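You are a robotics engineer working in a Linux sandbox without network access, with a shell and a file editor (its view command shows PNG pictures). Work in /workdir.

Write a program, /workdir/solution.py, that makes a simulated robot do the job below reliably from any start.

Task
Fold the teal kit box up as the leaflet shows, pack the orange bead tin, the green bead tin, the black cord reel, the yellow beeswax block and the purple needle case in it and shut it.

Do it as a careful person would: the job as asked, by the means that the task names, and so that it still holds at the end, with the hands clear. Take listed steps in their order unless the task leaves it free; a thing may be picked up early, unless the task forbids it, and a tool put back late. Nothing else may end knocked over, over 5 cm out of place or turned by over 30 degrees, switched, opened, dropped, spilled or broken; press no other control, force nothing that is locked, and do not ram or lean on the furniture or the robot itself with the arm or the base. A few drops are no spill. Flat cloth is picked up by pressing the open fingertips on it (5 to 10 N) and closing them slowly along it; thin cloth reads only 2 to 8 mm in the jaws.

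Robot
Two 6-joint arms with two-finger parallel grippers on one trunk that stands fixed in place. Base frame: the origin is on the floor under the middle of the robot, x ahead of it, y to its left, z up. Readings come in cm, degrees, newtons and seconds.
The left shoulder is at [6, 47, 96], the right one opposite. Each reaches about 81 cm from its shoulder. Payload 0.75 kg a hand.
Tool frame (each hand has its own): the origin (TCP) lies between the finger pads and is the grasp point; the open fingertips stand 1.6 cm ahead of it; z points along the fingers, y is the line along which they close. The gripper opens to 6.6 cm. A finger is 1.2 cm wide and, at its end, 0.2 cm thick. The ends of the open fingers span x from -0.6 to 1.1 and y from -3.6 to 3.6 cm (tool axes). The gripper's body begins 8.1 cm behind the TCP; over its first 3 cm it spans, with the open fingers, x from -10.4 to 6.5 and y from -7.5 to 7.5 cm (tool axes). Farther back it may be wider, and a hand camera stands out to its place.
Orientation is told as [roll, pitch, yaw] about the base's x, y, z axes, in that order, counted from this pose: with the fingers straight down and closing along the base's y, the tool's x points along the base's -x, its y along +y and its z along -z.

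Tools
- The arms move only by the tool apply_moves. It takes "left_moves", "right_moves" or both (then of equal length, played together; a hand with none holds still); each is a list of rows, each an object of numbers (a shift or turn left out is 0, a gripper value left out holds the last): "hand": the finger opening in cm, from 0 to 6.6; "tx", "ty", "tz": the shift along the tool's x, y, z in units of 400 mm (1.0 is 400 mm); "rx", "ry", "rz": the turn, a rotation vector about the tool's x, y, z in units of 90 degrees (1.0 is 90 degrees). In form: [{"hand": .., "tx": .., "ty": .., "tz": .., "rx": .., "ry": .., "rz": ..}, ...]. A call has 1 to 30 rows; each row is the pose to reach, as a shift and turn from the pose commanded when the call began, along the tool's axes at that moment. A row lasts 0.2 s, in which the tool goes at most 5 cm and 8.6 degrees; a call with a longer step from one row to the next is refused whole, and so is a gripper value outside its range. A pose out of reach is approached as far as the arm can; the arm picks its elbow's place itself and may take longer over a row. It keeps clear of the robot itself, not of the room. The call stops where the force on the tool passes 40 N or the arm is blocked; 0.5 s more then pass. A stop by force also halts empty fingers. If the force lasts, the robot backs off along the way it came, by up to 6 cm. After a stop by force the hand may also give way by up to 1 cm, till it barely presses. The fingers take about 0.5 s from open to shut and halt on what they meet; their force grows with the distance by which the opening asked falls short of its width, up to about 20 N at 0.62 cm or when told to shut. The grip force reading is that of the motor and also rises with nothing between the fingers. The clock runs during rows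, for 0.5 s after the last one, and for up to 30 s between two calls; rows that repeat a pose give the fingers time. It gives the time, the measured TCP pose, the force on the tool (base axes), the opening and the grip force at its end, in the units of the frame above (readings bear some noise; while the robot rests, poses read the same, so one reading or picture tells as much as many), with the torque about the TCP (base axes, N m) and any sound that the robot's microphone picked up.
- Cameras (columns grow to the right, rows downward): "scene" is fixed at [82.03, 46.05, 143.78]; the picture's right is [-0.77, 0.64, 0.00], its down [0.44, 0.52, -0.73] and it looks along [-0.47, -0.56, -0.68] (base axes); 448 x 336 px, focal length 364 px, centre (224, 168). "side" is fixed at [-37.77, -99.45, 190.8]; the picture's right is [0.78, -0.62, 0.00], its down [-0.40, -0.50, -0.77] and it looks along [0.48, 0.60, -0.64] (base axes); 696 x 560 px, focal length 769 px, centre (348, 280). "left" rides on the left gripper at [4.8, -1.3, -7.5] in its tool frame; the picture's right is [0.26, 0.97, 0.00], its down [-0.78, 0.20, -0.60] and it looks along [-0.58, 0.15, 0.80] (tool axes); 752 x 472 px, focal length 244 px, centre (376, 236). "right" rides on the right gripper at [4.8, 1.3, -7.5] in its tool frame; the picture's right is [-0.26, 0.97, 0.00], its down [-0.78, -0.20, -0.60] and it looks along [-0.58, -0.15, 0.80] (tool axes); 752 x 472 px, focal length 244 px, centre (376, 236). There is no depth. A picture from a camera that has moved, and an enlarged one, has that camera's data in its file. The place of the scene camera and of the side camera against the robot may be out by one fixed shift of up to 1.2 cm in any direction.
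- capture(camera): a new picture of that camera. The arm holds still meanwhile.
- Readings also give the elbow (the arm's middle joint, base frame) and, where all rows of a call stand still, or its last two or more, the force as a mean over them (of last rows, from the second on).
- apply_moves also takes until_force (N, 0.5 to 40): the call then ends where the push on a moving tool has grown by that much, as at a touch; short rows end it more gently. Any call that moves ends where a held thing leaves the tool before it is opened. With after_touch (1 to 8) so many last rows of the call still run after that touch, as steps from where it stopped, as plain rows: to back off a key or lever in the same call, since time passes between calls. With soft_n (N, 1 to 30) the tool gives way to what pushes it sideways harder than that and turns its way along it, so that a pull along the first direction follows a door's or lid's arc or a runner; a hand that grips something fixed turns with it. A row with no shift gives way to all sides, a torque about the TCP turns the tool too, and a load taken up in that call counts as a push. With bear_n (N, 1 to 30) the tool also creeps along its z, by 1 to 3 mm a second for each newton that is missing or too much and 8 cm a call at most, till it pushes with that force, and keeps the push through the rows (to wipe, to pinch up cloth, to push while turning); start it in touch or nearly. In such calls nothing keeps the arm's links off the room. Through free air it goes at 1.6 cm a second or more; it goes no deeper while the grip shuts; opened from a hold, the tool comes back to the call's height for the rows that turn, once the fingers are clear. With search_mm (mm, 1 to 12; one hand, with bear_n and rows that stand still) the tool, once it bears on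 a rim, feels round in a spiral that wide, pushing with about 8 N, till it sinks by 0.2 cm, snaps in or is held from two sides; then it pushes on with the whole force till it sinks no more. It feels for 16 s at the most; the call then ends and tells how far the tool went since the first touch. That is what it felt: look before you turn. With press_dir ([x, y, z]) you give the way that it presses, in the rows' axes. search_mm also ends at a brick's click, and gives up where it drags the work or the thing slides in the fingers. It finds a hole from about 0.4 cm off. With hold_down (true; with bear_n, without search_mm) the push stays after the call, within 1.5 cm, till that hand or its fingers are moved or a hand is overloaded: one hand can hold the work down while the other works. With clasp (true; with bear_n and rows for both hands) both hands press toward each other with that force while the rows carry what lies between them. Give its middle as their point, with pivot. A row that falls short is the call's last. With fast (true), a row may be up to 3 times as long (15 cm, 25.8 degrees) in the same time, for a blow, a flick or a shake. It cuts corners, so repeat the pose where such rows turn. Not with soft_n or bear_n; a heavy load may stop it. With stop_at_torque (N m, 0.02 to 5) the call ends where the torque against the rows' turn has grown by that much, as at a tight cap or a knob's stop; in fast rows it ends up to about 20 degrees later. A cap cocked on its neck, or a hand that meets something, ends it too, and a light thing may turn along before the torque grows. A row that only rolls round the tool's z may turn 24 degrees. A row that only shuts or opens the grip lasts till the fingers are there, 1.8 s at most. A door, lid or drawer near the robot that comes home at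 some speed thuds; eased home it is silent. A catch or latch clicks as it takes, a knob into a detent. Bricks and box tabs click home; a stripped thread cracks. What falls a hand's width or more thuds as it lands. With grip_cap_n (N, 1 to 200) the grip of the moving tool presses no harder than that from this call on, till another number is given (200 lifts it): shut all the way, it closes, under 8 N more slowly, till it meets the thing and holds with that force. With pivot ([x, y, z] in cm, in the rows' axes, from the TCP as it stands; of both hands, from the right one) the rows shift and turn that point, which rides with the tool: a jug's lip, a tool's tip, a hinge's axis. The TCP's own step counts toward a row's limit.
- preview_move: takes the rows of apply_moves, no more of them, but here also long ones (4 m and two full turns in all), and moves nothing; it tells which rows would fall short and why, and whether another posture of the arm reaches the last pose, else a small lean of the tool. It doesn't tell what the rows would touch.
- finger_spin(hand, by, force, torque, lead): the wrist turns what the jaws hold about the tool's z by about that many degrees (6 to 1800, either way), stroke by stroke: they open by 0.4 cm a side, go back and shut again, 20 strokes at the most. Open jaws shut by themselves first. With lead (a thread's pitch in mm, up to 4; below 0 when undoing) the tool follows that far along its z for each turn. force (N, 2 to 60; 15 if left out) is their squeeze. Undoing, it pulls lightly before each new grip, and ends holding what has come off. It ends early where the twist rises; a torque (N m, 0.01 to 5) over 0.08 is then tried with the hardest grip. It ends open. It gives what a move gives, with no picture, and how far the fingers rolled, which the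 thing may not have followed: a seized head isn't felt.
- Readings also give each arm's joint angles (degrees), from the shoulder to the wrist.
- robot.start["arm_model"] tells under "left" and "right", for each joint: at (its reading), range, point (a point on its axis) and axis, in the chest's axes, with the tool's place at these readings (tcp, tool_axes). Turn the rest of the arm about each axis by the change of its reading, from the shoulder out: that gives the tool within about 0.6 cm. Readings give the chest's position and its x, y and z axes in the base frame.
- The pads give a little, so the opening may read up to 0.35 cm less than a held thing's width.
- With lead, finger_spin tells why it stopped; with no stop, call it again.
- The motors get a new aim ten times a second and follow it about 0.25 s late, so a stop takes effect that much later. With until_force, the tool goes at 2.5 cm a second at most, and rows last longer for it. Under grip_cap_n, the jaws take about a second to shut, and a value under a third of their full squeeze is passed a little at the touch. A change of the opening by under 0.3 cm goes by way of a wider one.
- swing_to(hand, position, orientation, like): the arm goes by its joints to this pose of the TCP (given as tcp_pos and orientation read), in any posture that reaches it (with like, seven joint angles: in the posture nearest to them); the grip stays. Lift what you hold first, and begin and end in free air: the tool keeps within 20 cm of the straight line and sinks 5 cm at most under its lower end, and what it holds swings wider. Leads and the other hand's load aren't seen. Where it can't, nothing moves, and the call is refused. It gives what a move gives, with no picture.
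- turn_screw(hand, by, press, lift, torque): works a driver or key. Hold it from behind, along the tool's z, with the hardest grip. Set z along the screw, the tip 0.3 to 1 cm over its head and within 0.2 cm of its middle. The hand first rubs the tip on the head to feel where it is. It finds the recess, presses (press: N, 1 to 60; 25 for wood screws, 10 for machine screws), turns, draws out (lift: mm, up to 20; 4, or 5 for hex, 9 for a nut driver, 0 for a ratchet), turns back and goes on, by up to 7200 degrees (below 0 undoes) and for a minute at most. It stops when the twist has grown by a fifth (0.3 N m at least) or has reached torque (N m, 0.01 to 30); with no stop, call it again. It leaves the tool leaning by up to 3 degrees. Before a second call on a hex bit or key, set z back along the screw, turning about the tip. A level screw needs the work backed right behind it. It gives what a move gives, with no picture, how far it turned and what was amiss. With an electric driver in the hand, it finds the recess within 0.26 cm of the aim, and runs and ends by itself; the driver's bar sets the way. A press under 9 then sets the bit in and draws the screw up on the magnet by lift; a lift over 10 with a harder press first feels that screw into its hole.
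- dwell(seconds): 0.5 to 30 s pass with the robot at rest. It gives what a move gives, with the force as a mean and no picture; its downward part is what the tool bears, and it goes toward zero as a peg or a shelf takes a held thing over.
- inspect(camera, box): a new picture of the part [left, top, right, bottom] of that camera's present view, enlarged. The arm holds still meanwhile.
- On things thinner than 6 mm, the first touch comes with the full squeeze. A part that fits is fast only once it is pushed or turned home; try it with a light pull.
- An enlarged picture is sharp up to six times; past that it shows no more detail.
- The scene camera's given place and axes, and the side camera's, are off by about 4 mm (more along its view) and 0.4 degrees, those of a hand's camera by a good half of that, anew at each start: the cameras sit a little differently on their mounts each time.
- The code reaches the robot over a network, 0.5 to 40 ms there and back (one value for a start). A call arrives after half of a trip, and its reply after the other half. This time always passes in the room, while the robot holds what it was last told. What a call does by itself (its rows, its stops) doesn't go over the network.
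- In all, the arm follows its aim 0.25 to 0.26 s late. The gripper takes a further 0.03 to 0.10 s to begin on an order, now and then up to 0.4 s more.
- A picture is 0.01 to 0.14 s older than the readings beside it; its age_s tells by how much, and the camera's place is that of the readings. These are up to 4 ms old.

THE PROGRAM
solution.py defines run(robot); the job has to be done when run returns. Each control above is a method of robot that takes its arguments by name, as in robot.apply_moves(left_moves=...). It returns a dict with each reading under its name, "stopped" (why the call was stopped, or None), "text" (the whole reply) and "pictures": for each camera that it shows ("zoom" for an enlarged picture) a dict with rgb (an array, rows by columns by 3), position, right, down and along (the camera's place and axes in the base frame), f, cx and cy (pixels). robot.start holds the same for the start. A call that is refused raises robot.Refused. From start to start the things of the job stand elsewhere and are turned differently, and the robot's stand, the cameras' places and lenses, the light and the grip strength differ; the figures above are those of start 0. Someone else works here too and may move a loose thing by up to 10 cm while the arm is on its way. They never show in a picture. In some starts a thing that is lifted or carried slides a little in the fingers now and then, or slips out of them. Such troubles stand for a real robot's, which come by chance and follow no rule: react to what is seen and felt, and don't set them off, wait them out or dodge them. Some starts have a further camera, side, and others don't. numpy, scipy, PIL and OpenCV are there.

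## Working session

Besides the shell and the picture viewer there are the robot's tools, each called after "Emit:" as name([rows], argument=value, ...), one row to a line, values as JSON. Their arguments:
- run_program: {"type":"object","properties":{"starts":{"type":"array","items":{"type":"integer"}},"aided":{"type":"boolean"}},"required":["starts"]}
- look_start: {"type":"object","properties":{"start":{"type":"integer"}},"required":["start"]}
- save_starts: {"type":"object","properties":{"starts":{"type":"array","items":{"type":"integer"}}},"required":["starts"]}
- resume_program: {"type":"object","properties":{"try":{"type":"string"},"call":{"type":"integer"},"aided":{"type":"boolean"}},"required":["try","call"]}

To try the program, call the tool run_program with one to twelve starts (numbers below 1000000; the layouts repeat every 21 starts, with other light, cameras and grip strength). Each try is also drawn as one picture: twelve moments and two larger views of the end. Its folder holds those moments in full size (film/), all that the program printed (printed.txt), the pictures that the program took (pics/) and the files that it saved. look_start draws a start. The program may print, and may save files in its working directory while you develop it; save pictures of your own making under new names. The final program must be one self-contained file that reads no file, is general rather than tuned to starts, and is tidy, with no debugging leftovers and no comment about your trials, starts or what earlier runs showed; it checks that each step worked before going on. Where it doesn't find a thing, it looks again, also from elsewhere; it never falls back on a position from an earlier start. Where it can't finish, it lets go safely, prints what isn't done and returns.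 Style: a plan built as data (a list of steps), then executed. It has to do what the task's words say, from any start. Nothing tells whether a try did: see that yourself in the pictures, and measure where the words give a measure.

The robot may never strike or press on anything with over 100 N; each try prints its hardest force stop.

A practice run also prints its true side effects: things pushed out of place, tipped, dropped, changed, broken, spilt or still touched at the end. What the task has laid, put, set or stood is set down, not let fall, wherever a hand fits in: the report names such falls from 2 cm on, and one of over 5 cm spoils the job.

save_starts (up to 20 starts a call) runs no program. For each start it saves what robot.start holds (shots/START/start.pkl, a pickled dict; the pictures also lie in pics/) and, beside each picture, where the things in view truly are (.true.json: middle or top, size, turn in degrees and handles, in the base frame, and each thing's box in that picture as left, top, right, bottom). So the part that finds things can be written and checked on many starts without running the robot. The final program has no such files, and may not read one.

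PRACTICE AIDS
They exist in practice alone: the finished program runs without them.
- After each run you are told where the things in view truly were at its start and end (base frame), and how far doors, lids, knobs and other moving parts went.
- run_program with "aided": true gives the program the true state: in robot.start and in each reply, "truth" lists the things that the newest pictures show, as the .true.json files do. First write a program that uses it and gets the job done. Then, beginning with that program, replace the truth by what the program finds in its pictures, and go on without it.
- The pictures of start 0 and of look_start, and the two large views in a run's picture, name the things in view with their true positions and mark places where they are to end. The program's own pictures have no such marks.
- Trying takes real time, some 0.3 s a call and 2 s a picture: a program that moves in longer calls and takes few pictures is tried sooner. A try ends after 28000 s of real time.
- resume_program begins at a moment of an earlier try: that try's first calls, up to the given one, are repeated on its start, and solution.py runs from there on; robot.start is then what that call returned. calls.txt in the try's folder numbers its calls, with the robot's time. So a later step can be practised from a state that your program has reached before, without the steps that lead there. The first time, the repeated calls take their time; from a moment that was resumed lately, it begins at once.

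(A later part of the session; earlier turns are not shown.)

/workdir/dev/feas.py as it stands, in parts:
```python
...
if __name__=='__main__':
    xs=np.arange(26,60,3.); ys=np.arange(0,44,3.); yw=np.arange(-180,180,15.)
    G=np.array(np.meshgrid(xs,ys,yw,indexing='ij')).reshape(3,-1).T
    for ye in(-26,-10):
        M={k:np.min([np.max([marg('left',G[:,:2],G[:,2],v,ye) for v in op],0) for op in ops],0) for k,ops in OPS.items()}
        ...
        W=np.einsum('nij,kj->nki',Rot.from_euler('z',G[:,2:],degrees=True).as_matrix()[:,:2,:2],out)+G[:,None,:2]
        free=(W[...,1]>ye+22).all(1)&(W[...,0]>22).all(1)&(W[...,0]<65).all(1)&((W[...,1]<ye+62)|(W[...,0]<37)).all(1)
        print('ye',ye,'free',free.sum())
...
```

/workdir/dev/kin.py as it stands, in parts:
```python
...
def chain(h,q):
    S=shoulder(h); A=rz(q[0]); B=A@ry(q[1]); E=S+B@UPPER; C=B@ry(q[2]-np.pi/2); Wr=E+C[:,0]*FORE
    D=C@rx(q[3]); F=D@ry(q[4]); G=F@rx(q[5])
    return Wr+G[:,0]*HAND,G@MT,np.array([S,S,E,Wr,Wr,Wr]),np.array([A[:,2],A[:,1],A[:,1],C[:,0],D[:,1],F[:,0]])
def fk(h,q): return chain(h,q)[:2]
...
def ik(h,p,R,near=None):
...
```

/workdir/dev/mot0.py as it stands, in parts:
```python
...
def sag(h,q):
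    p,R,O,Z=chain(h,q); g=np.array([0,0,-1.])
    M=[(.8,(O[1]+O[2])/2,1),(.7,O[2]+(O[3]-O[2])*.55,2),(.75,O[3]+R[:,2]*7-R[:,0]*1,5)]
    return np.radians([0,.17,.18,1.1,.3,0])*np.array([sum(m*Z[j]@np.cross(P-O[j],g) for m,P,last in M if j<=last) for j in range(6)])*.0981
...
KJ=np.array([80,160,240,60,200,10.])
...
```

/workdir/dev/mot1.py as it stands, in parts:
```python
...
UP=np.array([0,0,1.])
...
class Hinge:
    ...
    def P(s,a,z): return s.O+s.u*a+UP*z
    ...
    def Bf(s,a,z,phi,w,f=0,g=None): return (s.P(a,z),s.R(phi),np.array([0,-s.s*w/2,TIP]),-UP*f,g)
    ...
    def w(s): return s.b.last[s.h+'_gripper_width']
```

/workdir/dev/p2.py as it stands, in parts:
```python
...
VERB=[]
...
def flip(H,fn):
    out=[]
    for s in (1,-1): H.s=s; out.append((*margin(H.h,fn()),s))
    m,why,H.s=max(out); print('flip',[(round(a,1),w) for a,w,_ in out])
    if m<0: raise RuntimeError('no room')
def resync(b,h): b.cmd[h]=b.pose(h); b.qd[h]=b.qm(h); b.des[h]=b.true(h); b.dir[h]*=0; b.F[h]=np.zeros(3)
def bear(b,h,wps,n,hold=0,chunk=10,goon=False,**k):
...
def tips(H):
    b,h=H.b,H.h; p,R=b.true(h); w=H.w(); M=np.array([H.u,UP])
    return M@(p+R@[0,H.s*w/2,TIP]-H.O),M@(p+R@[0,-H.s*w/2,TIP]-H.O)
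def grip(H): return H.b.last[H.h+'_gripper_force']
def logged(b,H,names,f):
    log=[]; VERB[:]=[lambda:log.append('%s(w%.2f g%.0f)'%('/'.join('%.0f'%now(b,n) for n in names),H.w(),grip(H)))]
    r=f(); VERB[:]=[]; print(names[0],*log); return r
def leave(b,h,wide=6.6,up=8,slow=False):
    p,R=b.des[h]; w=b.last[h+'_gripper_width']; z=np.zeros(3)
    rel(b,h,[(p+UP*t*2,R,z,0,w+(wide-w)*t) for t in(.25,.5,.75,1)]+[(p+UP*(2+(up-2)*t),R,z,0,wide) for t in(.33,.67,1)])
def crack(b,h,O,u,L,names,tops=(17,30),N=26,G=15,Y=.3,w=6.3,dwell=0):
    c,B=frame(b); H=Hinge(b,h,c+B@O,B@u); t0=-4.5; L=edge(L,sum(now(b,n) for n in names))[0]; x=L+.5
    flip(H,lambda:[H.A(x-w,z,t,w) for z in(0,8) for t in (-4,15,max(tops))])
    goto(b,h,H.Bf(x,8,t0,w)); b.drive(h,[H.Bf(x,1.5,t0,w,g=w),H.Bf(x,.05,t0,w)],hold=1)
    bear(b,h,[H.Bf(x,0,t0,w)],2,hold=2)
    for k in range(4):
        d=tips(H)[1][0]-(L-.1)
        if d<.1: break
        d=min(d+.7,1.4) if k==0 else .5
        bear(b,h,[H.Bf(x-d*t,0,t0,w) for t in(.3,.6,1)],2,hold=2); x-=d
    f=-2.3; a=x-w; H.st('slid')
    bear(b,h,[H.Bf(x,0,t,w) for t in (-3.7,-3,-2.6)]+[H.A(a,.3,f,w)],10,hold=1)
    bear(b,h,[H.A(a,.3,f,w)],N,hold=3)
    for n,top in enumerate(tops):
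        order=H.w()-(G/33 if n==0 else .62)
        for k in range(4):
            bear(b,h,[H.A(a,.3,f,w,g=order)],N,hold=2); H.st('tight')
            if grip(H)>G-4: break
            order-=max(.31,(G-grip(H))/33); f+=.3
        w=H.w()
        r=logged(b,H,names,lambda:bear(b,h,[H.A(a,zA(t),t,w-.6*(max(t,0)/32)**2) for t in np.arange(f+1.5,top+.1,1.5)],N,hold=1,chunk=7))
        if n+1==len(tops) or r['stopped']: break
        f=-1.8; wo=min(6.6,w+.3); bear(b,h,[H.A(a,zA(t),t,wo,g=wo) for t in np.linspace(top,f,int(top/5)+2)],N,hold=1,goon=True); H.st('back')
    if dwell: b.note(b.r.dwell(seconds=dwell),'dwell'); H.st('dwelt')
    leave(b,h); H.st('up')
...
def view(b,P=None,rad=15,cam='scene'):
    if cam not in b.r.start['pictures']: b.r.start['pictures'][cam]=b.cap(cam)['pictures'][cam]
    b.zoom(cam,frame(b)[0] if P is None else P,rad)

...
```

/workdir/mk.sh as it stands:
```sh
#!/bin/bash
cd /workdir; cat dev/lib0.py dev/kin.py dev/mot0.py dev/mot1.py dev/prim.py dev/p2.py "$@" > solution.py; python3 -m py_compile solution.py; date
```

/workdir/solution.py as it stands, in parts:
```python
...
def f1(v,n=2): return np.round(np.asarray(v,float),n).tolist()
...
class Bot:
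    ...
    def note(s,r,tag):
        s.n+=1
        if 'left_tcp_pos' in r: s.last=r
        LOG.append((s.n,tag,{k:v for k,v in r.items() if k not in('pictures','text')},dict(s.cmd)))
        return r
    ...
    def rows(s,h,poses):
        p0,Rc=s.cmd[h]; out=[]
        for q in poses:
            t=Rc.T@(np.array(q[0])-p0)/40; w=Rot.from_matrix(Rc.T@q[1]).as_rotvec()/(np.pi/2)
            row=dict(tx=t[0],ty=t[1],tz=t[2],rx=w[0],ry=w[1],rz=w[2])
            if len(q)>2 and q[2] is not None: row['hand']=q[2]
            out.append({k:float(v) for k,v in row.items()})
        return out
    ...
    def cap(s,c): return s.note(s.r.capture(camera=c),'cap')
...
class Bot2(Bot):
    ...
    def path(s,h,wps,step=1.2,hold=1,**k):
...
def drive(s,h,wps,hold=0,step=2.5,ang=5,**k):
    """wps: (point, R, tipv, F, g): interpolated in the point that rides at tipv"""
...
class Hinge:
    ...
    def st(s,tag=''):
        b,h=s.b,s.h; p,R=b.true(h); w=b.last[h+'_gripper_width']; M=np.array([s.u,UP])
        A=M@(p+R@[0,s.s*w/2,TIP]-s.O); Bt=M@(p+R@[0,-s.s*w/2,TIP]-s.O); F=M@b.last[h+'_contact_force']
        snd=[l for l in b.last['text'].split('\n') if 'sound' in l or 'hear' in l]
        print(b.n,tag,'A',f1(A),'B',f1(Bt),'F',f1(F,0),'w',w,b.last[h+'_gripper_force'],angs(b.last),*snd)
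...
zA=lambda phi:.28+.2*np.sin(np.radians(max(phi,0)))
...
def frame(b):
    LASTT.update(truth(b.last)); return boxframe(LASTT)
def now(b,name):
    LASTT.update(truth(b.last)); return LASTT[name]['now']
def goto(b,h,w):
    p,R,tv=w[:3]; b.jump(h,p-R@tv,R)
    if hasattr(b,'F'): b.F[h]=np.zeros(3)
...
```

View /workdir/pics/maps.png

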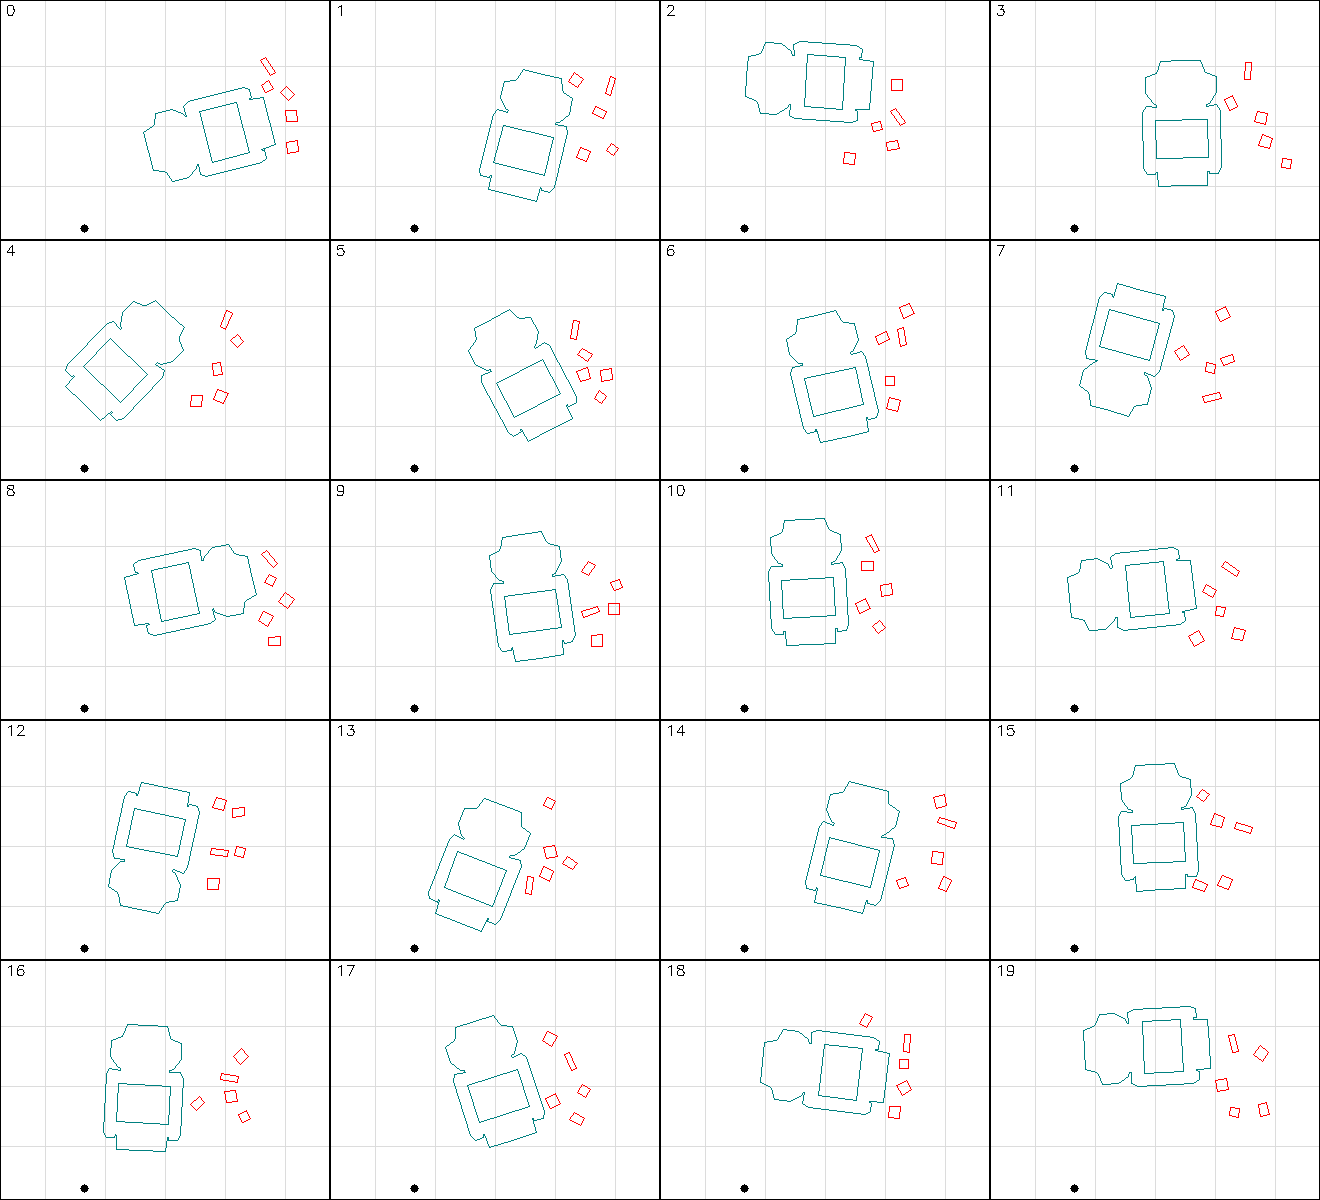

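```bash
cd /workdir && cat dev/maps.py
```

```text
import json,glob,pickle,numpy as np,cv2
half=[(0,-15.5),(8.15,-15.5),(8.45,-10.8),(8.85,-10.8),(8.95,-11.65),(11.85,-11.65),(12.85,-9.7),(12.85,9.25),(11.8,11.2),(8.25,10.85),(8.25,11.45),(9.4,11.9),(11.75,15.35),(11.75,20.65),(8.25,21.95),(7.75,22.7),(6.6,26.15),(0,26.15)]
poly=np.array(half+[(-x,y) for x,y in half[::-1]])
def things(n):
    T={}
    for f in glob.glob(f'shots/{n}/pics/*.true.json'):
        d=json.load(open(f)); 
        for t in (d if isinstance(d,list) else d['things']): T[t['name']]=t
    return T
if __name__=='__main__':
  S=3; W=330;H=240; out=np.full((H*5,W*4,3),255,np.uint8)
  for n in range(20):
    im=np.full((H,W,3),255,np.uint8); T=things(n)
    P=lambda p:(int((75-p[1])*S),int((82-p[0])*S))
    for x in (20,40,60): cv2.line(im,P((x,75)),P((x,-35)),(220,220,220))
    for y in (-20,0,20,40,60): cv2.line(im,P((2,y)),P((82,y)),(220,220,220))
    for k,t in T.items():
        if k=='teal kit box':
            a=np.radians(t['yaw']);R=np.array([[np.cos(a),-np.sin(a)],[np.sin(a),np.cos(a)]])
            cv2.polylines(im,[np.array([P(R@p+t['centre'][:2]) for p in poly])],True,(128,128,0),1)
            cv2.polylines(im,[np.array([P(R@p+t['centre'][:2]) for p in np.array([(-8.65,-6.4),(8.65,-6.4),(8.65,6.4),(-8.65,6.4)])])],True,(128,128,0),1)
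        elif not k.startswith('teal') and 'size' in t and 'centre' in t:
            a=np.radians(t.get('yaw',0));R=np.array([[np.cos(a),-np.sin(a)],[np.sin(a),np.cos(a)]]); s=np.array(t['size'][:2])/2
            col=(0,0,255) if any(w in k for w in('tin','reel','beeswax','needle case')) else (200,0,0)
            cv2.polylines(im,[np.array([P(R@(s*p)+t['centre'][:2]) for p in [(-1,-1),(1,-1),(1,1),(-1,1)]])],True,col,1)
    cv2.circle(im,P((6,47)),4,(0,0,0),-1); cv2.putText(im,str(n),(5,15),0,.5,(0,0,0)); cv2.rectangle(im,(0,0),(W-1,H-1),(0,0,0))
    out[n//4*H:n//4*H+H,n%4*W:n%4*W+W]=im
    print(n,T['teal kit box']['centre'][:2],T['teal kit box']['yaw'],[k for k in T if not k.startswith('teal') and not any(w in k for w in('bead tin','cord reel','beeswax','needle case'))])
  cv2.imwrite('pics/maps.png',out)
```

```bash
cd /workdir && python3 - <<'E'
s=open('dev/feas.py').read()
s=s.replace("free=(W[...,1]>ye+22).all(1)&(W[...,0]>22).all(1)&(W[...,0]<65).all(1)","free=(W[...,1]>ye+22).all(1)&(W[...,0]>12).all(1)&(G[:,0]>30)&(W[...,0]<65).all(1)")
s=s.replace("np.arange(26,60,3.); ys=np.arange(0,44,3.)","np.arange(30,56,2.); ys=np.arange(4,44,2.)").replace("in(-26,-10)","in(-26,-18,-10)")
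s=s.replace("[:4]","[:3]")
open('dev/feas.py','w').write(s)
E
time python3 dev/feas.py
```

```text
ye -26 free 252
['LS', 'RS', 'ears'] 0 yaws [] [(42, 16, 45, -0.6), (40, 14, 45, -0.9), (40, 16, 45, -0.9)]
['front'] 0 yaws [] [(38, 18, 120, -3.7), (40, 18, 120, -5.6), (38, 14, -60, -6.3)]
['LW', 'RW', 'flap'] 0 yaws [] [(48, 22, 90, -7.4), (48, 20, 90, -7.4), (48, 16, 90, -7.4)]
['LW'] 1 yaws [-120] [(32, 22, -120, 0.4), (46, 22, 90, -0.2), (34, 24, -120, -0.9)]
['RW'] 15 yaws [-135, -120, 75, 90] [(32, 34, -135, 3.1), (32, 32, -135, 2.9), (32, 30, -135, 2.6)]
['flap'] 0 yaws [] [(36, 22, 150, -5.3), (32, 14, -60, -6.6), (34, 22, 150, -6.9)]
['LS', 'RS', 'ears', 'front'] 0 yaws [] [(38, 20, -90, -7.4), (38, 22, -90, -7.4), (38, 20, -105, -7.4)]
['front', 'LW', 'RW', 'flap'] 0 yaws [] [(40, 16, 105, -11.2), (38, 18, 120, -11.7), (42, 20, 105, -11.9)]
['LS', 'RS', 'ears', 'front', 'LW', 'RW', 'flap'] 0 yaws [] [(40, 22, 90, -12.9), (42, 20, 105, -12.9), (36, 22, 150, -13.3)]
ye -18 free 252
['LS', 'RS', 'ears'] 2 yaws [45] [(42, 22, 45, 0.3), (42, 24, 45, 0.1), (46, 22, 60, -0.7)]
['front'] 0 yaws [] [(38, 26, 120, -2.4), (40, 26, 120, -4.4), (38, 22, -60, -6.3)]
['LW', 'RW', 'flap'] 0 yaws [] [(48, 28, 90, -7.4), (48, 24, 90, -7.4), (48, 26, 90, -7.4)]
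['LW'] 10 yaws [-120, -105, 90] [(48, 28, 90, 1.2), (48, 30, 90, 1.1), (48, 26, 90, 1.1)]
['RW'] 34 yaws [-135, -120, -105, 75] [(32, 38, -120, 3.6), (34, 42, -135, 3.2), (32, 36, -120, 3.2)]
['flap'] 0 yaws [] [(36, 30, 150, -5.3), (32, 22, -60, -5.5), (34, 30, 150, -6.9)]
['LS', 'RS', 'ears', 'front'] 0 yaws [] [(38, 28, -90, -7.4), (34, 26, -90, -7.4), (34, 26, -75, -7.4)]
['front', 'LW', 'RW', 'flap'] 0 yaws [] [(34, 30, 150, -7.4), (36, 30, 150, -7.4), (36, 26, 30, -9.4)]
['LS', 'RS', 'ears', 'front', 'LW', 'RW', 'flap'] 0 yaws [] [(36, 26, 30, -9.4), (32, 42, -135, -10.0), (34, 42, -135, -10.2)]
ye -10 free 232
['LS', 'RS', 'ears'] 0 yaws [] [(42, 30, 45, -0.1), (42, 32, 45, -0.5), (46, 30, 60, -0.7)]
['front'] 0 yaws [] [(38, 34, 120, -2.2), (34, 34, 30, -2.2), (34, 32, 30, -3.6)]
['LW', 'RW', 'flap'] 0 yaws [] [(32, 30, -60, -6.6), (48, 26, 90, -7.4), (46, 36, 105, -7.4)]
['LW'] 18 yaws [-120, -105, -90, 90] [(34, 30, -105, 1.7), (32, 30, -105, 1.7), (32, 26, -90, 1.7)]
['RW'] 43 yaws [-135, -120, -105, -90, 75] [(32, 42, -120, 3.8), (32, 40, -120, 3.7), (32, 38, -120, 3.6)]
['flap'] 0 yaws [] [(36, 38, 150, -5.3), (32, 30, -60, -5.5), (36, 34, 30, -5.5)]
['LS', 'RS', 'ears', 'front'] 0 yaws [] [(38, 34, 120, -3.7), (40, 34, 120, -4.5), (36, 34, 45, -5.8)]
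['front', 'LW', 'RW', 'flap'] 0 yaws [] [(32, 30, -60, -7.4), (34, 30, -60, -8.4), (32, 34, -75, -9.5)]
['LS', 'RS', 'ears', 'front', 'LW', 'RW', 'flap'] 0 yaws [] [(32, 34, -75, -9.5), (40, 32, 90, -10.0), (32, 42, -135, -10.0)]
real	0m10.803s
user	0m10.202s
sys	0m0.621s
```

```bash
cd /workdir && grep -n "" runs/032_start9/calls.txt | sed -n 198,226p | tr '\n' ';' && cat >> dev/p2.py <<'E'
def outer(chain,th):
    """outer corner of the free edge, and the last panel's direction"""
    p=np.array([0,.14]); t=0
    for L,share in chain: t+=np.radians(th*share); d=np.array([np.cos(t),np.sin(t)]); p=p+L*d
    return p+.14*np.array([d[1],-d[0]]),d
def strokepath(chain,a,rest,goal,cap=40,squeeze=.25,inset=1.2):
    A=np.array([a,.35]); E,_=outer(chain,rest); f=-2.; v=E-A; d0=v@[np.sin(np.radians(2)),1]; out=[]
    for th in np.arange(rest,goal+1,2.):
        E,d=outer(chain,th); v=E-A
        if th<cap+85:
            f=min(cap,np.degrees(np.arctan2(v[1],v[0])-np.arcsin(min(1,d0/np.linalg.norm(v))))) if f<cap else cap
            t=np.radians(f); w=v@[np.cos(t),np.sin(t)]-.087*(v@[-np.sin(t),np.cos(t)])
        else:
            v=E-d*inset-A; f=np.clip(np.degrees(np.arctan2(v[1],v[0])),5,cap); t=np.radians(f); n=np.array([d[1],-d[0]]); w=((E-A)@n)/(n@[np.cos(t),np.sin(t)])
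        out.append((f,max(0,w-squeeze)))
    return out
def stroke(b,h,O,u,chain,names,goal,amax=9,N=22,dwell=0,cap=40,rest=None,**k):
    if rest is None: rest=sum(now(b,n) for n in names)-2
    a=max(outer(chain,rest)[0][0]-6.35,-amax); path=strokepath(chain,a,rest,goal,cap,**k)
    c,B=frame(b); H=Hinge(b,h,c+B@O,B@u); w=6.6; f0=-2
    flip(H,lambda:[H.A(a,9,f0,w),H.A(a,0,f0,w)]+[H.A(a,.3,*p) for p in path[::4]])
    goto(b,h,H.A(a,10,f0,w)); b.drive(h,[H.A(a,1.5,f0,w,g=w)]); b.drive(h,[H.A(a,.5,f0,w)],hold=1,step=.5); bear(b,h,[H.A(a,.3,f0,w)],N,hold=4); H.st('down a=%.1f'%a)
    g=w; rows=[]; p0=(f0,w)
    for f,o in path:
        n=int(np.ceil(max(abs(f-p0[0])/2.5,abs(o-p0[1])/.2,.1)))
        for t in np.arange(1,n+1)/n:
            ff,oo=p0[0]+(f-p0[0])*t,p0[1]+(o-p0[1])*t
            if g-oo>.15: g=max(0,min(g-.31,oo))
            rows.append(H.A(a,zA(ff),ff,oo+.2,g=g))
        p0=(f,o)
    logged(b,H,names,lambda:bear(b,h,rows,N,hold=2,chunk=6,goon=True)); H.st('end')
    if dwell: b.note(b.r.dwell(seconds=dwell),'dwell')
    o=np.linspace(g+.5,6.6,int((6.6-g)/.5)+3); bear(b,h,[H.A(a,zA(t),t,x,g=min(x,6.6)) for t,x in zip(np.linspace(f,min(f,12),len(o)),o)],N,goon=True,chunk=30)
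    leave(b,h,up=10); H.st('up')
TOP=[(.65,.7),(4.15,.3)]
E
cat > dev/e25.py <<'E'
def main(b,h):
    IW=['inner wall','wall top']
    for goal in (65,110): stroke(b,h,[0,-10.7,0],[0,-1,0],TOP,IW,goal); b.cap(h)
    stroke(b,h,[0,-10.7,0],[0,-1,0],TOP,IW,160); b.cap(h); view(b)
E
./mk.sh dev/e25.py; python3 -c "
from solution import *
for r,g in((16,65),(30,110),(48,160)):
    a=outer(TOP,r)[0][0]-6.35; print(round(a,2),f1(strokepath(TOP,a,r,g)[::4],1))"
```

```text
198:198 415.0 s capture;199:199 415.0 s capture;200:200 415.1 s capture;201:201 416.8 s swing_to;202:202 418.3 s apply_moves;203:203 419.5 s apply_moves;204:204 421.0 s apply_moves;205:205 422.6 s apply_moves;206:206 424.1 s apply_moves;207:207 425.5 s apply_moves;208:208 431.4 s apply_moves;209:209 433.4 s apply_moves;210:210 435.3 s apply_moves;211:211 436.7 s apply_moves;212:212 452.2 s dwell;213:213 454.1 s apply_moves;214:214 454.2 s capture;215:215 457.8 s swing_to;216:216 459.0 s apply_moves;217:217 461.0 s apply_moves;218:218 462.2 s apply_moves;219:219 463.8 s apply_moves;220:220 494.4 s dwell;221:221 495.1 s apply_moves;222:222 495.2 s capture;223:223 495.2 s capture;224:224 495.3 s inspect;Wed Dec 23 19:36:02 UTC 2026
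-1.68 [[-2.0, 6.0], [3.6, 5.9], [9.2, 5.8], [14.9, 5.7], [20.6, 5.5], [26.3, 5.4], [32.1, 5.2]]
-2.08 [[-2.0, 5.8], [3.1, 5.7], [8.1, 5.5], [13.2, 5.4], [18.2, 5.1], [23.2, 4.9], [28.2, 4.7], [33.2, 4.4], [38.3, 4.1], [40.0, 3.6], [40.0, 3.0]]
-2.93 [[-2.0, 5.7], [1.9, 5.4], [5.8, 5.2], [9.4, 4.8], [12.8, 4.5], [16.0, 4.1], [18.8, 3.6], [21.1, 3.2], [22.7, 2.6], [23.1, 2.0], [40.0, 2.5], [40.0, 2.2], [40.0, 2.0], [40.0, 1.7], [40.0, 1.4]]
```

```bash
cd /workdir && cat >> dev/p2.py <<'E'
def strokepath(chain,a,rest,goal,cap=42,squeeze=.25,inset=1.2):
    A=np.array([a,.35]); E,_=outer(chain,rest); v=E-A; d0=v@[np.sin(np.radians(2)),1]; out=[]
    for th in np.arange(rest,goal+1,2.):
        E,d=outer(chain,th); v=E-A; f=np.degrees(np.arctan2(v[1],v[0])-np.arcsin(min(1,d0/np.linalg.norm(v))))
        f=min(cap,max(f,np.interp(th,[rest,115],[-2,cap])))
        if th>115: f=np.clip(np.degrees(np.arctan2(*(v-d*inset)[::-1])),5,cap)
        t=np.radians(f); e=np.array([np.cos(t),np.sin(t)]); n=np.array([d[1],-d[0]]); w=v@e-.087*(v@[-e[1],e[0]])
        if th>f+70: w=max(w,(v@n)/(n@e))
        out.append((f,max(0,w-squeeze)))
    return out
E
./mk.sh dev/e25.py; python3 -c "
from solution import *
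for r,g in((16,65),(30,110),(48,160)):
    a=outer(TOP,r)[0][0]-6.35; print(round(a,2),f1(strokepath(TOP,a,r,g)[::4],1))"
```

```text
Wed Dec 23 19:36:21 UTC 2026
-1.68 [[-2.0, 6.0], [3.6, 5.9], [9.2, 5.8], [14.9, 5.7], [20.6, 5.5], [26.3, 5.4], [32.1, 5.2]]
-2.08 [[-2.0, 5.8], [3.1, 5.7], [8.1, 5.5], [13.2, 5.4], [18.2, 5.1], [23.2, 4.9], [28.2, 4.7], [33.2, 4.4], [38.3, 4.1], [42.0, 3.7], [42.0, 3.1]]
-2.93 [[-2.0, 5.7], [3.3, 5.5], [8.5, 5.3], [13.8, 5.1], [19.0, 4.9], [24.3, 4.6], [29.5, 4.3], [34.8, 3.9], [40.0, 3.6], [42.0, 3.1], [42.0, 2.5], [42.0, 2.2], [42.0, 1.9], [42.0, 1.7], [42.0, 1.4]]
```

Emit:
resume_program(try="032_start9", call=214, aided=true)

```text
start 9: the program ran to its end; ended at 536 s after 53 calls; force stops 0; side effects: none; picture: runs/033_start9/film.png
truly, at the start (base frame, cm): teal kit box middle [37.9, 7.4, 74.1], turned -82.0 degrees; orange bead tin middle [39.0, -19.6, 75.0], turned 92.0 degrees; teal kit box inside top [38.1, 7.4, 74.3], turned -82.0 degrees; green bead tin middle [28.4, -14.0, 75.0], turned 93.0 degrees; black cord reel middle [47.0, -20.6, 75.1], turned -157.0 degrees; yellow beeswax block middle [52.5, -11.2, 74.9], turned -32.0 degrees; purple needle case middle [38.1, -11.8, 74.8], turned -72.0 degrees; teal kit box front wall middle [29.4, 6.2, 74.1], turned to -0.0 degrees (shut 90.0, open 0.0); teal kit box wall top middle [27.0, 5.8, 74.1], turned to -0.0 degrees (shut 90.0, open 0.0); teal kit box right side middle [39.4, -3.4, 74.1], turned to 0.0 degrees (shut 90.0, open 0.0); teal kit box inner wall middle [24.5, 5.5, 74.1], turned to 0.0 degrees (shut 90.0, open 0.0); teal kit box right front ear middle [30.7, -4.5, 74.1], turned to -0.0 degrees (shut 90.0, open 0.0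); teal kit box back wall middle [46.4, 8.5, 74.1], turned to -0.0 degrees (shut 90.0, open 0.0); teal kit box left side middle [36.4, 18.1, 74.1], turned to 0.0 degrees (shut 90.0, open 0.0); teal kit box left front ear middle [27.7, 16.8, 74.1], turned to -0.0 degrees (shut 90.0, open 0.0); teal kit box right back ear middle [47.8, -2.2, 74.1], turned to 0.0 degrees (shut 90.0, open 0.0)
truly, at the end (base frame, cm): teal kit box middle [47.0, 20.7, 74.2], turned -133.0 degrees; orange bead tin middle [39.0, -19.6, 75.0], turned 92.0 degrees; teal kit box inside top [47.1, 20.5, 74.3], turned -133.0 degrees; green bead tin middle [28.4, -14.0, 75.0], turned 93.0 degrees; black cord reel middle [47.0, -20.6, 75.1], turned -157.0 degrees; yellow beeswax block middle [52.5, -11.2, 74.9], turned -32.0 degrees; purple needle case middle [37.1, -14.1, 74.8], turned -39.0 degrees; teal kit box inner wall middle [37.1, 29.7, 75.0], turned to -0.6 degrees (shut 90.0, open 0.0); teal kit box wall top middle [38.9, 28.2, 74.3], turned to 18.7 degrees (shut 90.0, open 0.0); teal kit box front wall middle [40.7, 26.5, 74.2], turned to -0.3 degrees (shut 90.0, open 0.0); teal kit box right front ear middle [37.8, 20.4, 76.8], turned to 79.8 degrees (shut 90.0, open 0.0); teal kit box left front ear middle [46.2, 29.9, 76.6], turned to 73.3 degrees (shut 90.0, open 0.0); teal kit box right side middle [40.8, 14.0, 76.3], turned to 78.7 degrees (shut 90.0, open 0.0); teal kit box left side middle [53.0, 27.2, 76.3], turned to 83.3 degrees (shut 90.0, open 0.0); red warp roller middle [47.8, 44.1, 77.0], turned -90.0 degrees; teal kit box right back ear middle [47.4, 11.0, 76.7], turned to 71.6 degrees (shut 90.0, open 0.0)
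truly, parts that move: teal kit box front wall turns from 90 (shut) to 0 (open) degrees: -0 at the start, -1.8 to 0.2 on the way, -0.3 at the end; teal kit box wall top turns from 90 (shut) to 0 (open) degrees: -0 at the start, -0 to 50.8 on the way, 18.7 at the end; teal kit box right side turns from 90 (shut) to 0 (open) degrees: 0 at the start, 0 to 78.8 on the way, 78.7 at the end; teal kit box inner wall turns from 90 (shut) to 0 (open) degrees: 0 at the start, -0.9 to 12 on the way, -0.6 at the end; teal kit box right front ear turns from 90 (shut) to 0 (open) degrees: -0 at the start, -0 to 80.2 on the way, 79.8 at the end; teal kit box back wall turns from 90 (shut) to 0 (open) degrees: -0 at the start, -0 to -0 on the way, -0 at the end; teal kit box left side turns from 90 (shut) to 0 (open) degrees: 0 at the start, 0 to 83.5 on the way, 83.3 at the end; teal kit box left front ear turns from 90 (shut) to 0 (open) degrees: -0 at the start, -0 to 73.6 on the way, 73.3 at the end
flip [(np.float64(0.0), 'mat'), (np.float64(1.7), 'mat')]
6 down a=-1.7 A [-1.76, 0.31] B [4.83, 0.02] F [4.0, 23.0] w 6.6 0.8 LS84 RS79 LF74 RF80 LB75 WT18 | [46.1, 21.7, 74.1] y-131.0 t0
inner wall 0/18(w5.88 g0) 3/23(w5.94 g9) 7/31(w5.79 g6) 11/39(w5.58 g7) 12/43(w5.22 g6)
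11 end A [-1.38, 0.43] B [3.05, 3.19] F [9.0, 24.0] w 5.22 6.1 LS84 RS79 LF74 RF80 LB75 WT43 IW12 | [46.1, 21.7, 74.2] y-131.0 t0
13 up A [-0.69, 8.38] B [5.69, 9.96] F [1.0, -4.0] w 6.57 0.1 LS84 RS79 LF74 RF80 RB72 WT19 IW-1 | [46.0, 21.8, 74.2] y-131.0 t0
flip [(np.float64(-0.2), 'mat'), (np.float64(1.7), 'mat')]
18 down a=-1.7 A [-1.61, 0.31] B [4.8, 0.04] F [8.0, 26.0] w 6.42 0.1 LS84 RS79 LF74 RF80 LB75 WT19 IW-1 | [46.2, 21.7, 74.2] y-131.0 t0
STOPPED stopped in row 6 (left hand): the held thing left the tool; the comman
inner wall -1/19(w5.82 g0) 1/23(w5.85 g7) 5/31(w5.73 g3) 9/38(w5.55 g6) 12/46(w5.16 g5) -1/21(w4.68 g0) -1/21(w4.08 g0) -1/21(w2.91 g0) -1/21(w2.25 g0)
27 end A [-0.66, 0.48] B [1.03, 1.96] F [10.0, 22.0] w 2.25 0.1 LS83 RS79 LF74 RF80 LB75 WT21 IW-1 | [46.2, 21.6, 74.2] y-131.0 t0
29 up A [-0.21, 8.24] B [6.2, 9.83] F [1.0, -4.0] w 6.6 0.2 LS83 RS79 LF74 RF80 LB75 WT21 IW-1 | [46.3, 21.5, 74.2] y-131.0 t0
flip [(np.float64(0.1), 'mat'), (np.float64(1.7), 'mat')]
34 down a=-1.7 A [-1.49, 0.29] B [4.92, 0.06] F [11.0, 25.0] w 6.42 0.1 LS83 RS79 LF74 RF80 LB75 WT21 IW-1 | [46.5, 21.4, 74.2] y-131.0 t0
STOPPED stopped in row 6 (left hand): the held thing left the tool; the comman
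STOPPED stopped in row 6 (left hand): the held thing left the tool; the comman
inner wall -1/21(w5.82 g0) 2/26(w5.70 g2) 5/34(w5.55 g0) 8/42(w5.37 g1) 11/51(w5.16 g3) 11/48(w4.35 g0) -1/24(w5.16 g0) -1/14(w2.88 g0) -1/14(w2.19 g0) -1/14(w1.26 g0) -1/14(w1.29 g0) -1/14(w0.75 g0) -1/14(w0.69 g0) -1/14(w0.69 g0)
48 end A [-0.7, 0.51] B [-0.19, 0.98] F [13.0, 23.0] w 0.69 0.1 LS83 RS79 LF73 RF80 LB74 FW-2 WT14 IW-1 | [46.9, 20.7, 74.2] y-133.0 t0
50 up A [-0.23, 8.15] B [6.1, 9.82] F [0.0, -4.0] w 6.54 0.0 LS83 RS79 LF73 RF80 RB72 WT19 IW-1 | [47.0, 20.7, 74.2] y-133.0 t0
```

```bash
cd /workdir && cat >> dev/p2.py <<'E'
def pinch(b,h,O,u,chain,names,top=140,dwell=0,th0=None,deep=2.2):
    rest=sum(now(b,n) for n in names); c,B=frame(b); H=Hinge(b,h,c+B@O,B@u); e,_=outer(chain,rest)
    th0=th0 or min(90,max(68,rest+35)); f=th0-90; w=4.; t0=np.radians(th0)
    zb=max(.3,e[1]-deep*np.sin(t0)); d=(e[1]-zb)/np.sin(t0); x=e[0]-(e[1]-zb)/np.tan(t0-np.radians(5))-.2
    def at(th,lag,g=None):
        E,_=outer(chain,th-lag); t=np.radians(th); P=E-d*np.array([np.cos(t),np.sin(t)])+[0,.2]
        return H.Bf(P[0],P[1],th-90,.3+d*np.tan(np.radians(lag)),g=g)
    flip(H,lambda:[H.Bf(x+2,8,f,w),H.Bf(e[0]+1,0,f,w)]+[at(t,0) for t in np.linspace(th0,top,5)])
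    goto(b,h,H.Bf(e[0]+2,e[1]+6,f,w)); b.drive(h,[H.Bf(e[0]+1,1.2+zb,f,w,g=w)]); b.drive(h,[H.Bf(e[0]+.6,zb,f,w),H.Bf(x,zb,f,w)],hold=1,step=.4); H.st('scoop d=%.1f'%d)
    wc=.3+d*np.tan(np.radians(th0-rest)); b.drive(h,[H.Bf(x,zb,f,(w+wc)/2,g=(w+wc)/2),H.Bf(x,zb,f,wc,g=wc),H.Bf(x,zb+.2,f,wc,g=0)],hold=1); H.st('grip')
    lag=lambda:min(th0-rest,np.degrees(np.arctan(max(0,H.w()-.3)/d)))
    for th in np.linspace(th0,top,4):
        if H.w()<.1: break
        b.drive(h,[at(th,lag()*.7)],ang=6); H.st('%.0f'%th)
    if dwell: b.note(b.r.dwell(seconds=dwell),'dwell')
    end=max(th0,.58*top); t=np.radians(end); p=at(end,0); b.drive(h,[p,at(end,0,3.5),(p[0]+(H.u*np.cos(t)+UP*np.sin(t))*5+UP*2,*p[1:])],ang=7); H.st('free')
E
cat > dev/e26.py <<'E'
def main(b,h):
    IW=['inner wall','wall top']
    pinch(b,h,[0,-10.7,0],[0,-1,0],TOP,IW,top=125); b.cap(h)
    pinch(b,h,[0,-10.7,0],[0,-1,0],TOP,IW,top=140,dwell=30); b.cap(h); view(b)
E
./mk.sh dev/e26.py
```

```text
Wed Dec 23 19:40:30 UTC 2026
```

Emit:
resume_program(try="032_start9", call=214, aided=true)

```text
start 9: the program ran to its end; ended at 514 s after 25 calls; force stops 0; side effects: none; picture: runs/034_start9/film.png
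truly, at the start (base frame, cm): teal kit box middle [37.9, 7.4, 74.1], turned -82.0 degrees; orange bead tin middle [39.0, -19.6, 75.0], turned 92.0 degrees; teal kit box inside top [38.1, 7.4, 74.3], turned -82.0 degrees; green bead tin middle [28.4, -14.0, 75.0], turned 93.0 degrees; black cord reel middle [47.0, -20.6, 75.1], turned -157.0 degrees; yellow beeswax block middle [52.5, -11.2, 74.9], turned -32.0 degrees; purple needle case middle [38.1, -11.8, 74.8], turned -72.0 degrees; teal kit box front wall middle [29.4, 6.2, 74.1], turned to -0.0 degrees (shut 90.0, open 0.0); teal kit box wall top middle [27.0, 5.8, 74.1], turned to -0.0 degrees (shut 90.0, open 0.0); teal kit box right side middle [39.4, -3.4, 74.1], turned to 0.0 degrees (shut 90.0, open 0.0); teal kit box inner wall middle [24.5, 5.5, 74.1], turned to 0.0 degrees (shut 90.0, open 0.0); teal kit box right front ear middle [30.7, -4.5, 74.1], turned to -0.0 degrees (shut 90.0, open 0.0); teal kit box back wall middle [46.4, 8.5, 74.1], turned to -0.0 degrees (shut 90.0, open 0.0); teal kit box left side middle [36.4, 18.1, 74.1], turned to 0.0 degrees (shut 90.0, open 0.0); teal kit box left front ear middle [27.7, 16.8, 74.1], turned to -0.0 degrees (shut 90.0, open 0.0); teal kit box right back ear middle [47.8, -2.2, 74.1], turned to 0.0 degrees (shut 90.0, open 0.0)
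truly, at the end (base frame, cm): teal kit box middle [45.3, 21.9, 74.1], turned -131.0 degrees; orange bead tin middle [39.0, -19.6, 75.0], turned 92.0 degrees; teal kit box inside top [45.4, 21.8, 74.3], turned -131.0 degrees; green bead tin middle [28.4, -14.0, 75.0], turned 93.0 degrees; black cord reel middle [47.0, -20.6, 75.1], turned -157.0 degrees; yellow beeswax block middle [52.5, -11.2, 74.9], turned -32.0 degrees; purple needle case middle [37.1, -14.1, 74.8], turned -39.0 degrees; teal kit box inner wall middle [36.7, 29.5, 76.9], turned to 6.9 degrees (shut 90.0, open 0.0); teal kit box wall top middle [37.2, 29.1, 74.5], turned to 69.9 degrees (shut 90.0, open 0.0); teal kit box left front ear middle [44.4, 31.2, 76.6], turned to 74.9 degrees (shut 90.0, open 0.0); teal kit box front wall middle [38.9, 27.6, 74.2], turned to 0.7 degrees (shut 90.0, open 0.0); teal kit box right front ear middle [36.2, 21.4, 76.8], turned to 80.3 degrees (shut 90.0, open 0.0); teal kit box left side middle [51.2, 28.6, 76.3], turned to 83.3 degrees (shut 90.0, open 0.0); teal kit box right side middle [39.3, 15.1, 76.3], turned to 78.7 degrees (shut 90.0, open 0.0); red warp roller middle [47.8, 44.1, 77.0], turned -90.0 degrees; teal kit box left back ear middle [54.7, 22.5, 76.5], turned to 74.7 degrees (shut 90.0, open 0.0)
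truly, parts that move: teal kit box front wall turns from 90 (shut) to 0 (open) degrees: -0 at the start, -0.1 to 7.4 on the way, 0.7 at the end; teal kit box wall top turns from 90 (shut) to 0 (open) degrees: -0 at the start, -0 to 117.9 on the way, 69.9 at the end; teal kit box right side turns from 90 (shut) to 0 (open) degrees: 0 at the start, 0 to 78.8 on the way, 78.7 at the end; teal kit box inner wall turns from 90 (shut) to 0 (open) degrees: 0 at the start, 0 to 18.5 on the way, 6.9 at the end; teal kit box right front ear turns from 90 (shut) to 0 (open) degrees: -0 at the start, -0 to 83.2 on the way, 80.3 at the end; teal kit box back wall turns from 90 (shut) to 0 (open) degrees: -0 at the start, -0 to -0 on the way, -0 at the end; teal kit box left side turns from 90 (shut) to 0 (open) degrees: 0 at the start, 0 to 83.5 on the way, 83.3 at the end; teal kit box left front ear turns from 90 (shut) to 0 (open) degrees: -0 at the start, -0 to 83 on the way, 74.9 at the end
flip [(-50, 'wrap'), (np.float64(0.8), 'mat')]
5 scoop d=1.2 A [0.2, 1.61] B [3.91, 0.13] F [5.0, 2.0] w 3.99 0.0 LS84 RS79 LF74 RF80 LB75 WT18 | [45.9, 21.9, 74.2] y-130.0 t0
6 grip A [1.83, 1.98] B [2.6, 1.65] F [-1.0, 5.0] w 0.84 27.8 LS84 RS79 LF74 RF80 LB75 WT26 IW11 | [46.1, 21.1, 74.1] y-132.0 t0
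7 68 A [1.98, 3.39] B [2.17, 3.31] F [-1.0, -1.0] w 0.21 32.7 LS83 RS79 LF74 RF80 LB75 FW3 WT44 IW18 | [45.5, 22.3, 74.2] y-130.0 t0
8 87 A [0.39, 3.81] B [0.57, 3.8] F [6.0, 4.0] w 0.18 33.4 LS83 RS79 LF74 RF80 LB75 FW3 WT64 IW18 | [45.9, 22.1, 74.2] y-130.0 t0
9 106 A [-0.77, 3.75] B [-0.59, 3.79] F [7.0, 4.0] w 0.18 33.1 LS83 RS79 LF74 RF80 LB75 RB72 FW3 WT83 IW18 | [45.9, 22.0, 74.2] y-130.0 t0
10 125 A [-1.8, 3.37] B [-1.65, 3.47] F [8.0, 4.0] w 0.18 32.6 LS83 RS79 LF74 RF80 LB75 RB72 FW4 WT102 IW18 | [45.9, 22.0, 74.2] y-130.0 t0
11 free A [1.05, 11.05] B [4.36, 9.97] F [0.0, -5.0] w 3.48 0.1 LS83 RS79 LF74 RF80 LB75 FW1 WT50 IW7 | [45.6, 21.9, 74.1] y-131.0 t0
flip [(np.float64(0.1), 'mat'), (np.float64(1.5), 'joint')]
15 scoop d=2.2 A [-1.44, 1.66] B [2.55, 1.67] F [6.0, 2.0] w 3.99 0.0 LS83 RS79 LF74 RF80 LB75 FW1 WT50 IW7 | [45.6, 21.9, 74.1] y-131.0 t0
16 grip A [1.2, 2.25] B [1.38, 2.25] F [-6.0, -3.0] w 0.18 32.5 LS83 RS79 LF73 RF80 LB75 WT76 IW13 | [44.6, 22.6, 74.2] y-131.0 t0
17 90 A [0.16, 3.07] B [0.34, 3.07] F [6.0, 2.0] w 0.18 33.2 LS83 RS79 LF73 RF80 LB75 FW2 WT74 IW11 | [45.4, 22.0, 74.4] y-131.0 t2
18 107 A [-0.5, 2.82] B [-0.32, 2.87] F [6.0, 3.0] w 0.18 33.4 LS83 RS79 LF73 RF80 LB75 RB72 FW5 WT88 IW12 | [45.5, 21.9, 74.3] y-131.0 t1
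19 123 A [-1.18, 2.6] B [-1.02, 2.7] F [8.0, 2.0] w 0.18 32.6 LS83 RS79 LF73 RF80 LB75 RB72 FW7 WT101 IW14 | [45.7, 21.9, 74.2] y-131.0 t0
20 140 A [-1.79, 2.24] B [-1.67, 2.38] F [11.0, 3.0] w 0.18 33.1 LS83 RS79 LF82 RF83 LB75 RB72 FW7 WT116 IW15 | [45.8, 21.8, 74.2] y-130.0 t0
22 free A [-1.51, 9.99] B [1.97, 9.97] F [0.0, -5.0] w 3.48 0.0 LS83 RS79 LF75 RF80 LB75 FW1 WT70 IW7 | [45.3, 21.9, 74.1] y-131.0 t0
```

```bash
cd /workdir && cat >> dev/p2.py <<'E'
def defl(b,h,P,R,tv,F):
    q=ik(h,P-R@tv,R,b.qd[h]); _,_,O,Z=chain(h,q); tau=np.array([Z[j]@np.cross(P-O[j],F) for j in range(6)])/100
    return fk(h,q-b.dq[h]-sag(h,q)+tau/KJ)
def bear(b,h,wps,n,hold=0,chunk=10,goon=False,pull=np.zeros(3),**k):
    out=list(wps)+[wps[-1]]*hold; F1=-UP*n+pull
    while out:
        p0,Ra=b.des[h]; pc,Rc=b.cmd[h]; tv0=getattr(b,'tv',out[0][2]); F0=b.F[h]
        pd,Rd=defl(b,h,p0+Ra@tv0,Ra,tv0,F0); off=pc-pd; D=Rc@Rd.T
        ps,out=out[:chunk],out[chunk:]; qs=[]
        for i,(P,R,tv,_,g) in enumerate(ps):
            F=F0+(F1-F0)*min(1,(i+1)/min(3,len(ps))); p,Rq=defl(b,h,P,R,tv,F); qs.append((p+off,D@Rq,g))
        opt=dict(bear_n=n,press_dir=f1(Rc.T@-UP,3),hold_down=True) if n else {}
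        r=b.note(b.r.apply_moves(**{h+'_moves':b.rows(h,qs)},**opt,**k),'bear')
        b.cmd[h]=qs[-1][:2]; b.des[h]=(P-R@tv,R); b.tv=tv; b.F[h]=F1; b.qd[h]=ik(h,*b.des[h],b.qd[h])
        if VERB: VERB[0]()
        if r['stopped']:
            print('STOPPED',r['stopped'][:70]); resync(b,h); m=re.search(r'row (\d+)',r['stopped'])
            if not(goon and m and 'held' in r['stopped']): break
            i=int(m[1])-1; P,R,tv=ps[max(0,i-1)][:3]; b.des[h]=(P-R@tv,R); out=ps[max(i,1):]+out
    return r
def leave(b,h,wide=6.6,up=8,slow=False):
    p,R=b.des[h]; w=b.last[h+'_gripper_width']; tv=b.tv; p=p+R@tv
    bear(b,h,[(p+UP*t*1.2,R,tv,0,w+(wide-w)*t) for t in(.25,.5,.75,1)]+[(p+UP*(1.2+(up-1.2)*t),R,tv,0,wide) for t in(.33,.67,1)],0)
def stroke(b,h,O,u,chain,names,goal,amax=9,N=22,dwell=0,cap=40,rest=None,over=0,pull=3,**k):
    if rest is None: rest=sum(now(b,n) for n in names)-2
    a=max(outer(chain,rest)[0][0]-6.35,-amax); path=strokepath(chain,a,rest,goal,cap,**k)
    c,B=frame(b); H=Hinge(b,h,c+B@O,B@u); w=6.6; f0=-2; pull=-H.u*pull
    flip(H,lambda:[H.A(a,9,f0,w),H.A(a,0,f0,w)]+[H.A(a,.3,*p) for p in path[::4]])
    goto(b,h,H.A(a+over,10,f0,w)); b.drive(h,[H.A(a+over,5,f0,w,g=w),H.A(a,1.5,f0,w)]); b.drive(h,[H.A(a,.5,f0,w)],hold=1,step=.5); bear(b,h,[H.A(a,.3,f0,w)],N,hold=4); H.st('down a=%.1f'%a)
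    g=w; log=[]; i=0
    while i<len(path):
        am=tips(H)[0][0]; real=strokepath(chain,am,rest,goal,cap,**k); rows=[]
        for j in range(i,min(len(path),i+5)):
            f=path[j][0]; o=np.interp(f,*np.array(real).T) if f<min(cap,real[-1][0])-.1 else real[j][1]
            if g-o>.15: g=max(0,min(g-.31,o))
            rows.append(H.A(a,zA(f),f,o+.2,g=g))
        i+=5; r=bear(b,h,rows,N,goon=True,pull=pull); log.append('%s(a%.2f w%.2f/%.2f g%.0f)'%('/'.join('%.0f'%now(b,n) for n in names),tips(H)[0][0],H.w(),g,grip(H)))
    print(*log); H.st('end')
    if dwell: b.note(b.r.dwell(seconds=dwell),'dwell')
    o=np.linspace(g+.5,6.6,int((6.6-g)/.5)+4); bear(b,h,[H.A(a,zA(t),t,x,g=min(x,6.6)) for t,x in zip(np.linspace(f,min(f,12),len(o)),o)],N,goon=True,chunk=30)
    leave(b,h,up=10); H.st('up')
E
python3 - <<'E'
s=open('/workdir/dev/p2.py').read()
s=s.replace("Y=.3,w=6.3,dwell=0):","Y=.3,w=6.3,dwell=0,over=0):").replace("goto(b,h,H.Bf(x,8,t0,w)); b.drive(h,[H.Bf(x,1.5,t0,w,g=w),H.Bf(x,.05,t0,w)],hold=1)","goto(b,h,H.Bf(x+over,8,t0,w)); b.drive(h,[H.Bf(x+over,5,t0,w,g=w),H.Bf(x,1.,t0,w)]); b.drive(h,[H.Bf(x,.15,t0,w)],hold=1,step=.4)")
open('/workdir/dev/p2.py','w').write(s)
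E
cat > dev/e27.py <<'E'
def main(b,h):
    FW=['front wall']; O=[0,-6.4,0]; u=[0,-1,0]; ch=[(4.42,1)]
    crack(b,h,O,u,4.45,FW,tops=(26,),over=1.3); b.cap(h)
    stroke(b,h,O,u,ch,FW,66,over=1); b.cap(h)
    stroke(b,h,O,u,ch,FW,90,dwell=30); b.cap(h); view(b)
E
./mk.sh dev/e27.py; tail -1 runs/034_start9/calls.txt
```

```text
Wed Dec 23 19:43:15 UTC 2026
239 514.3 s inspect
```

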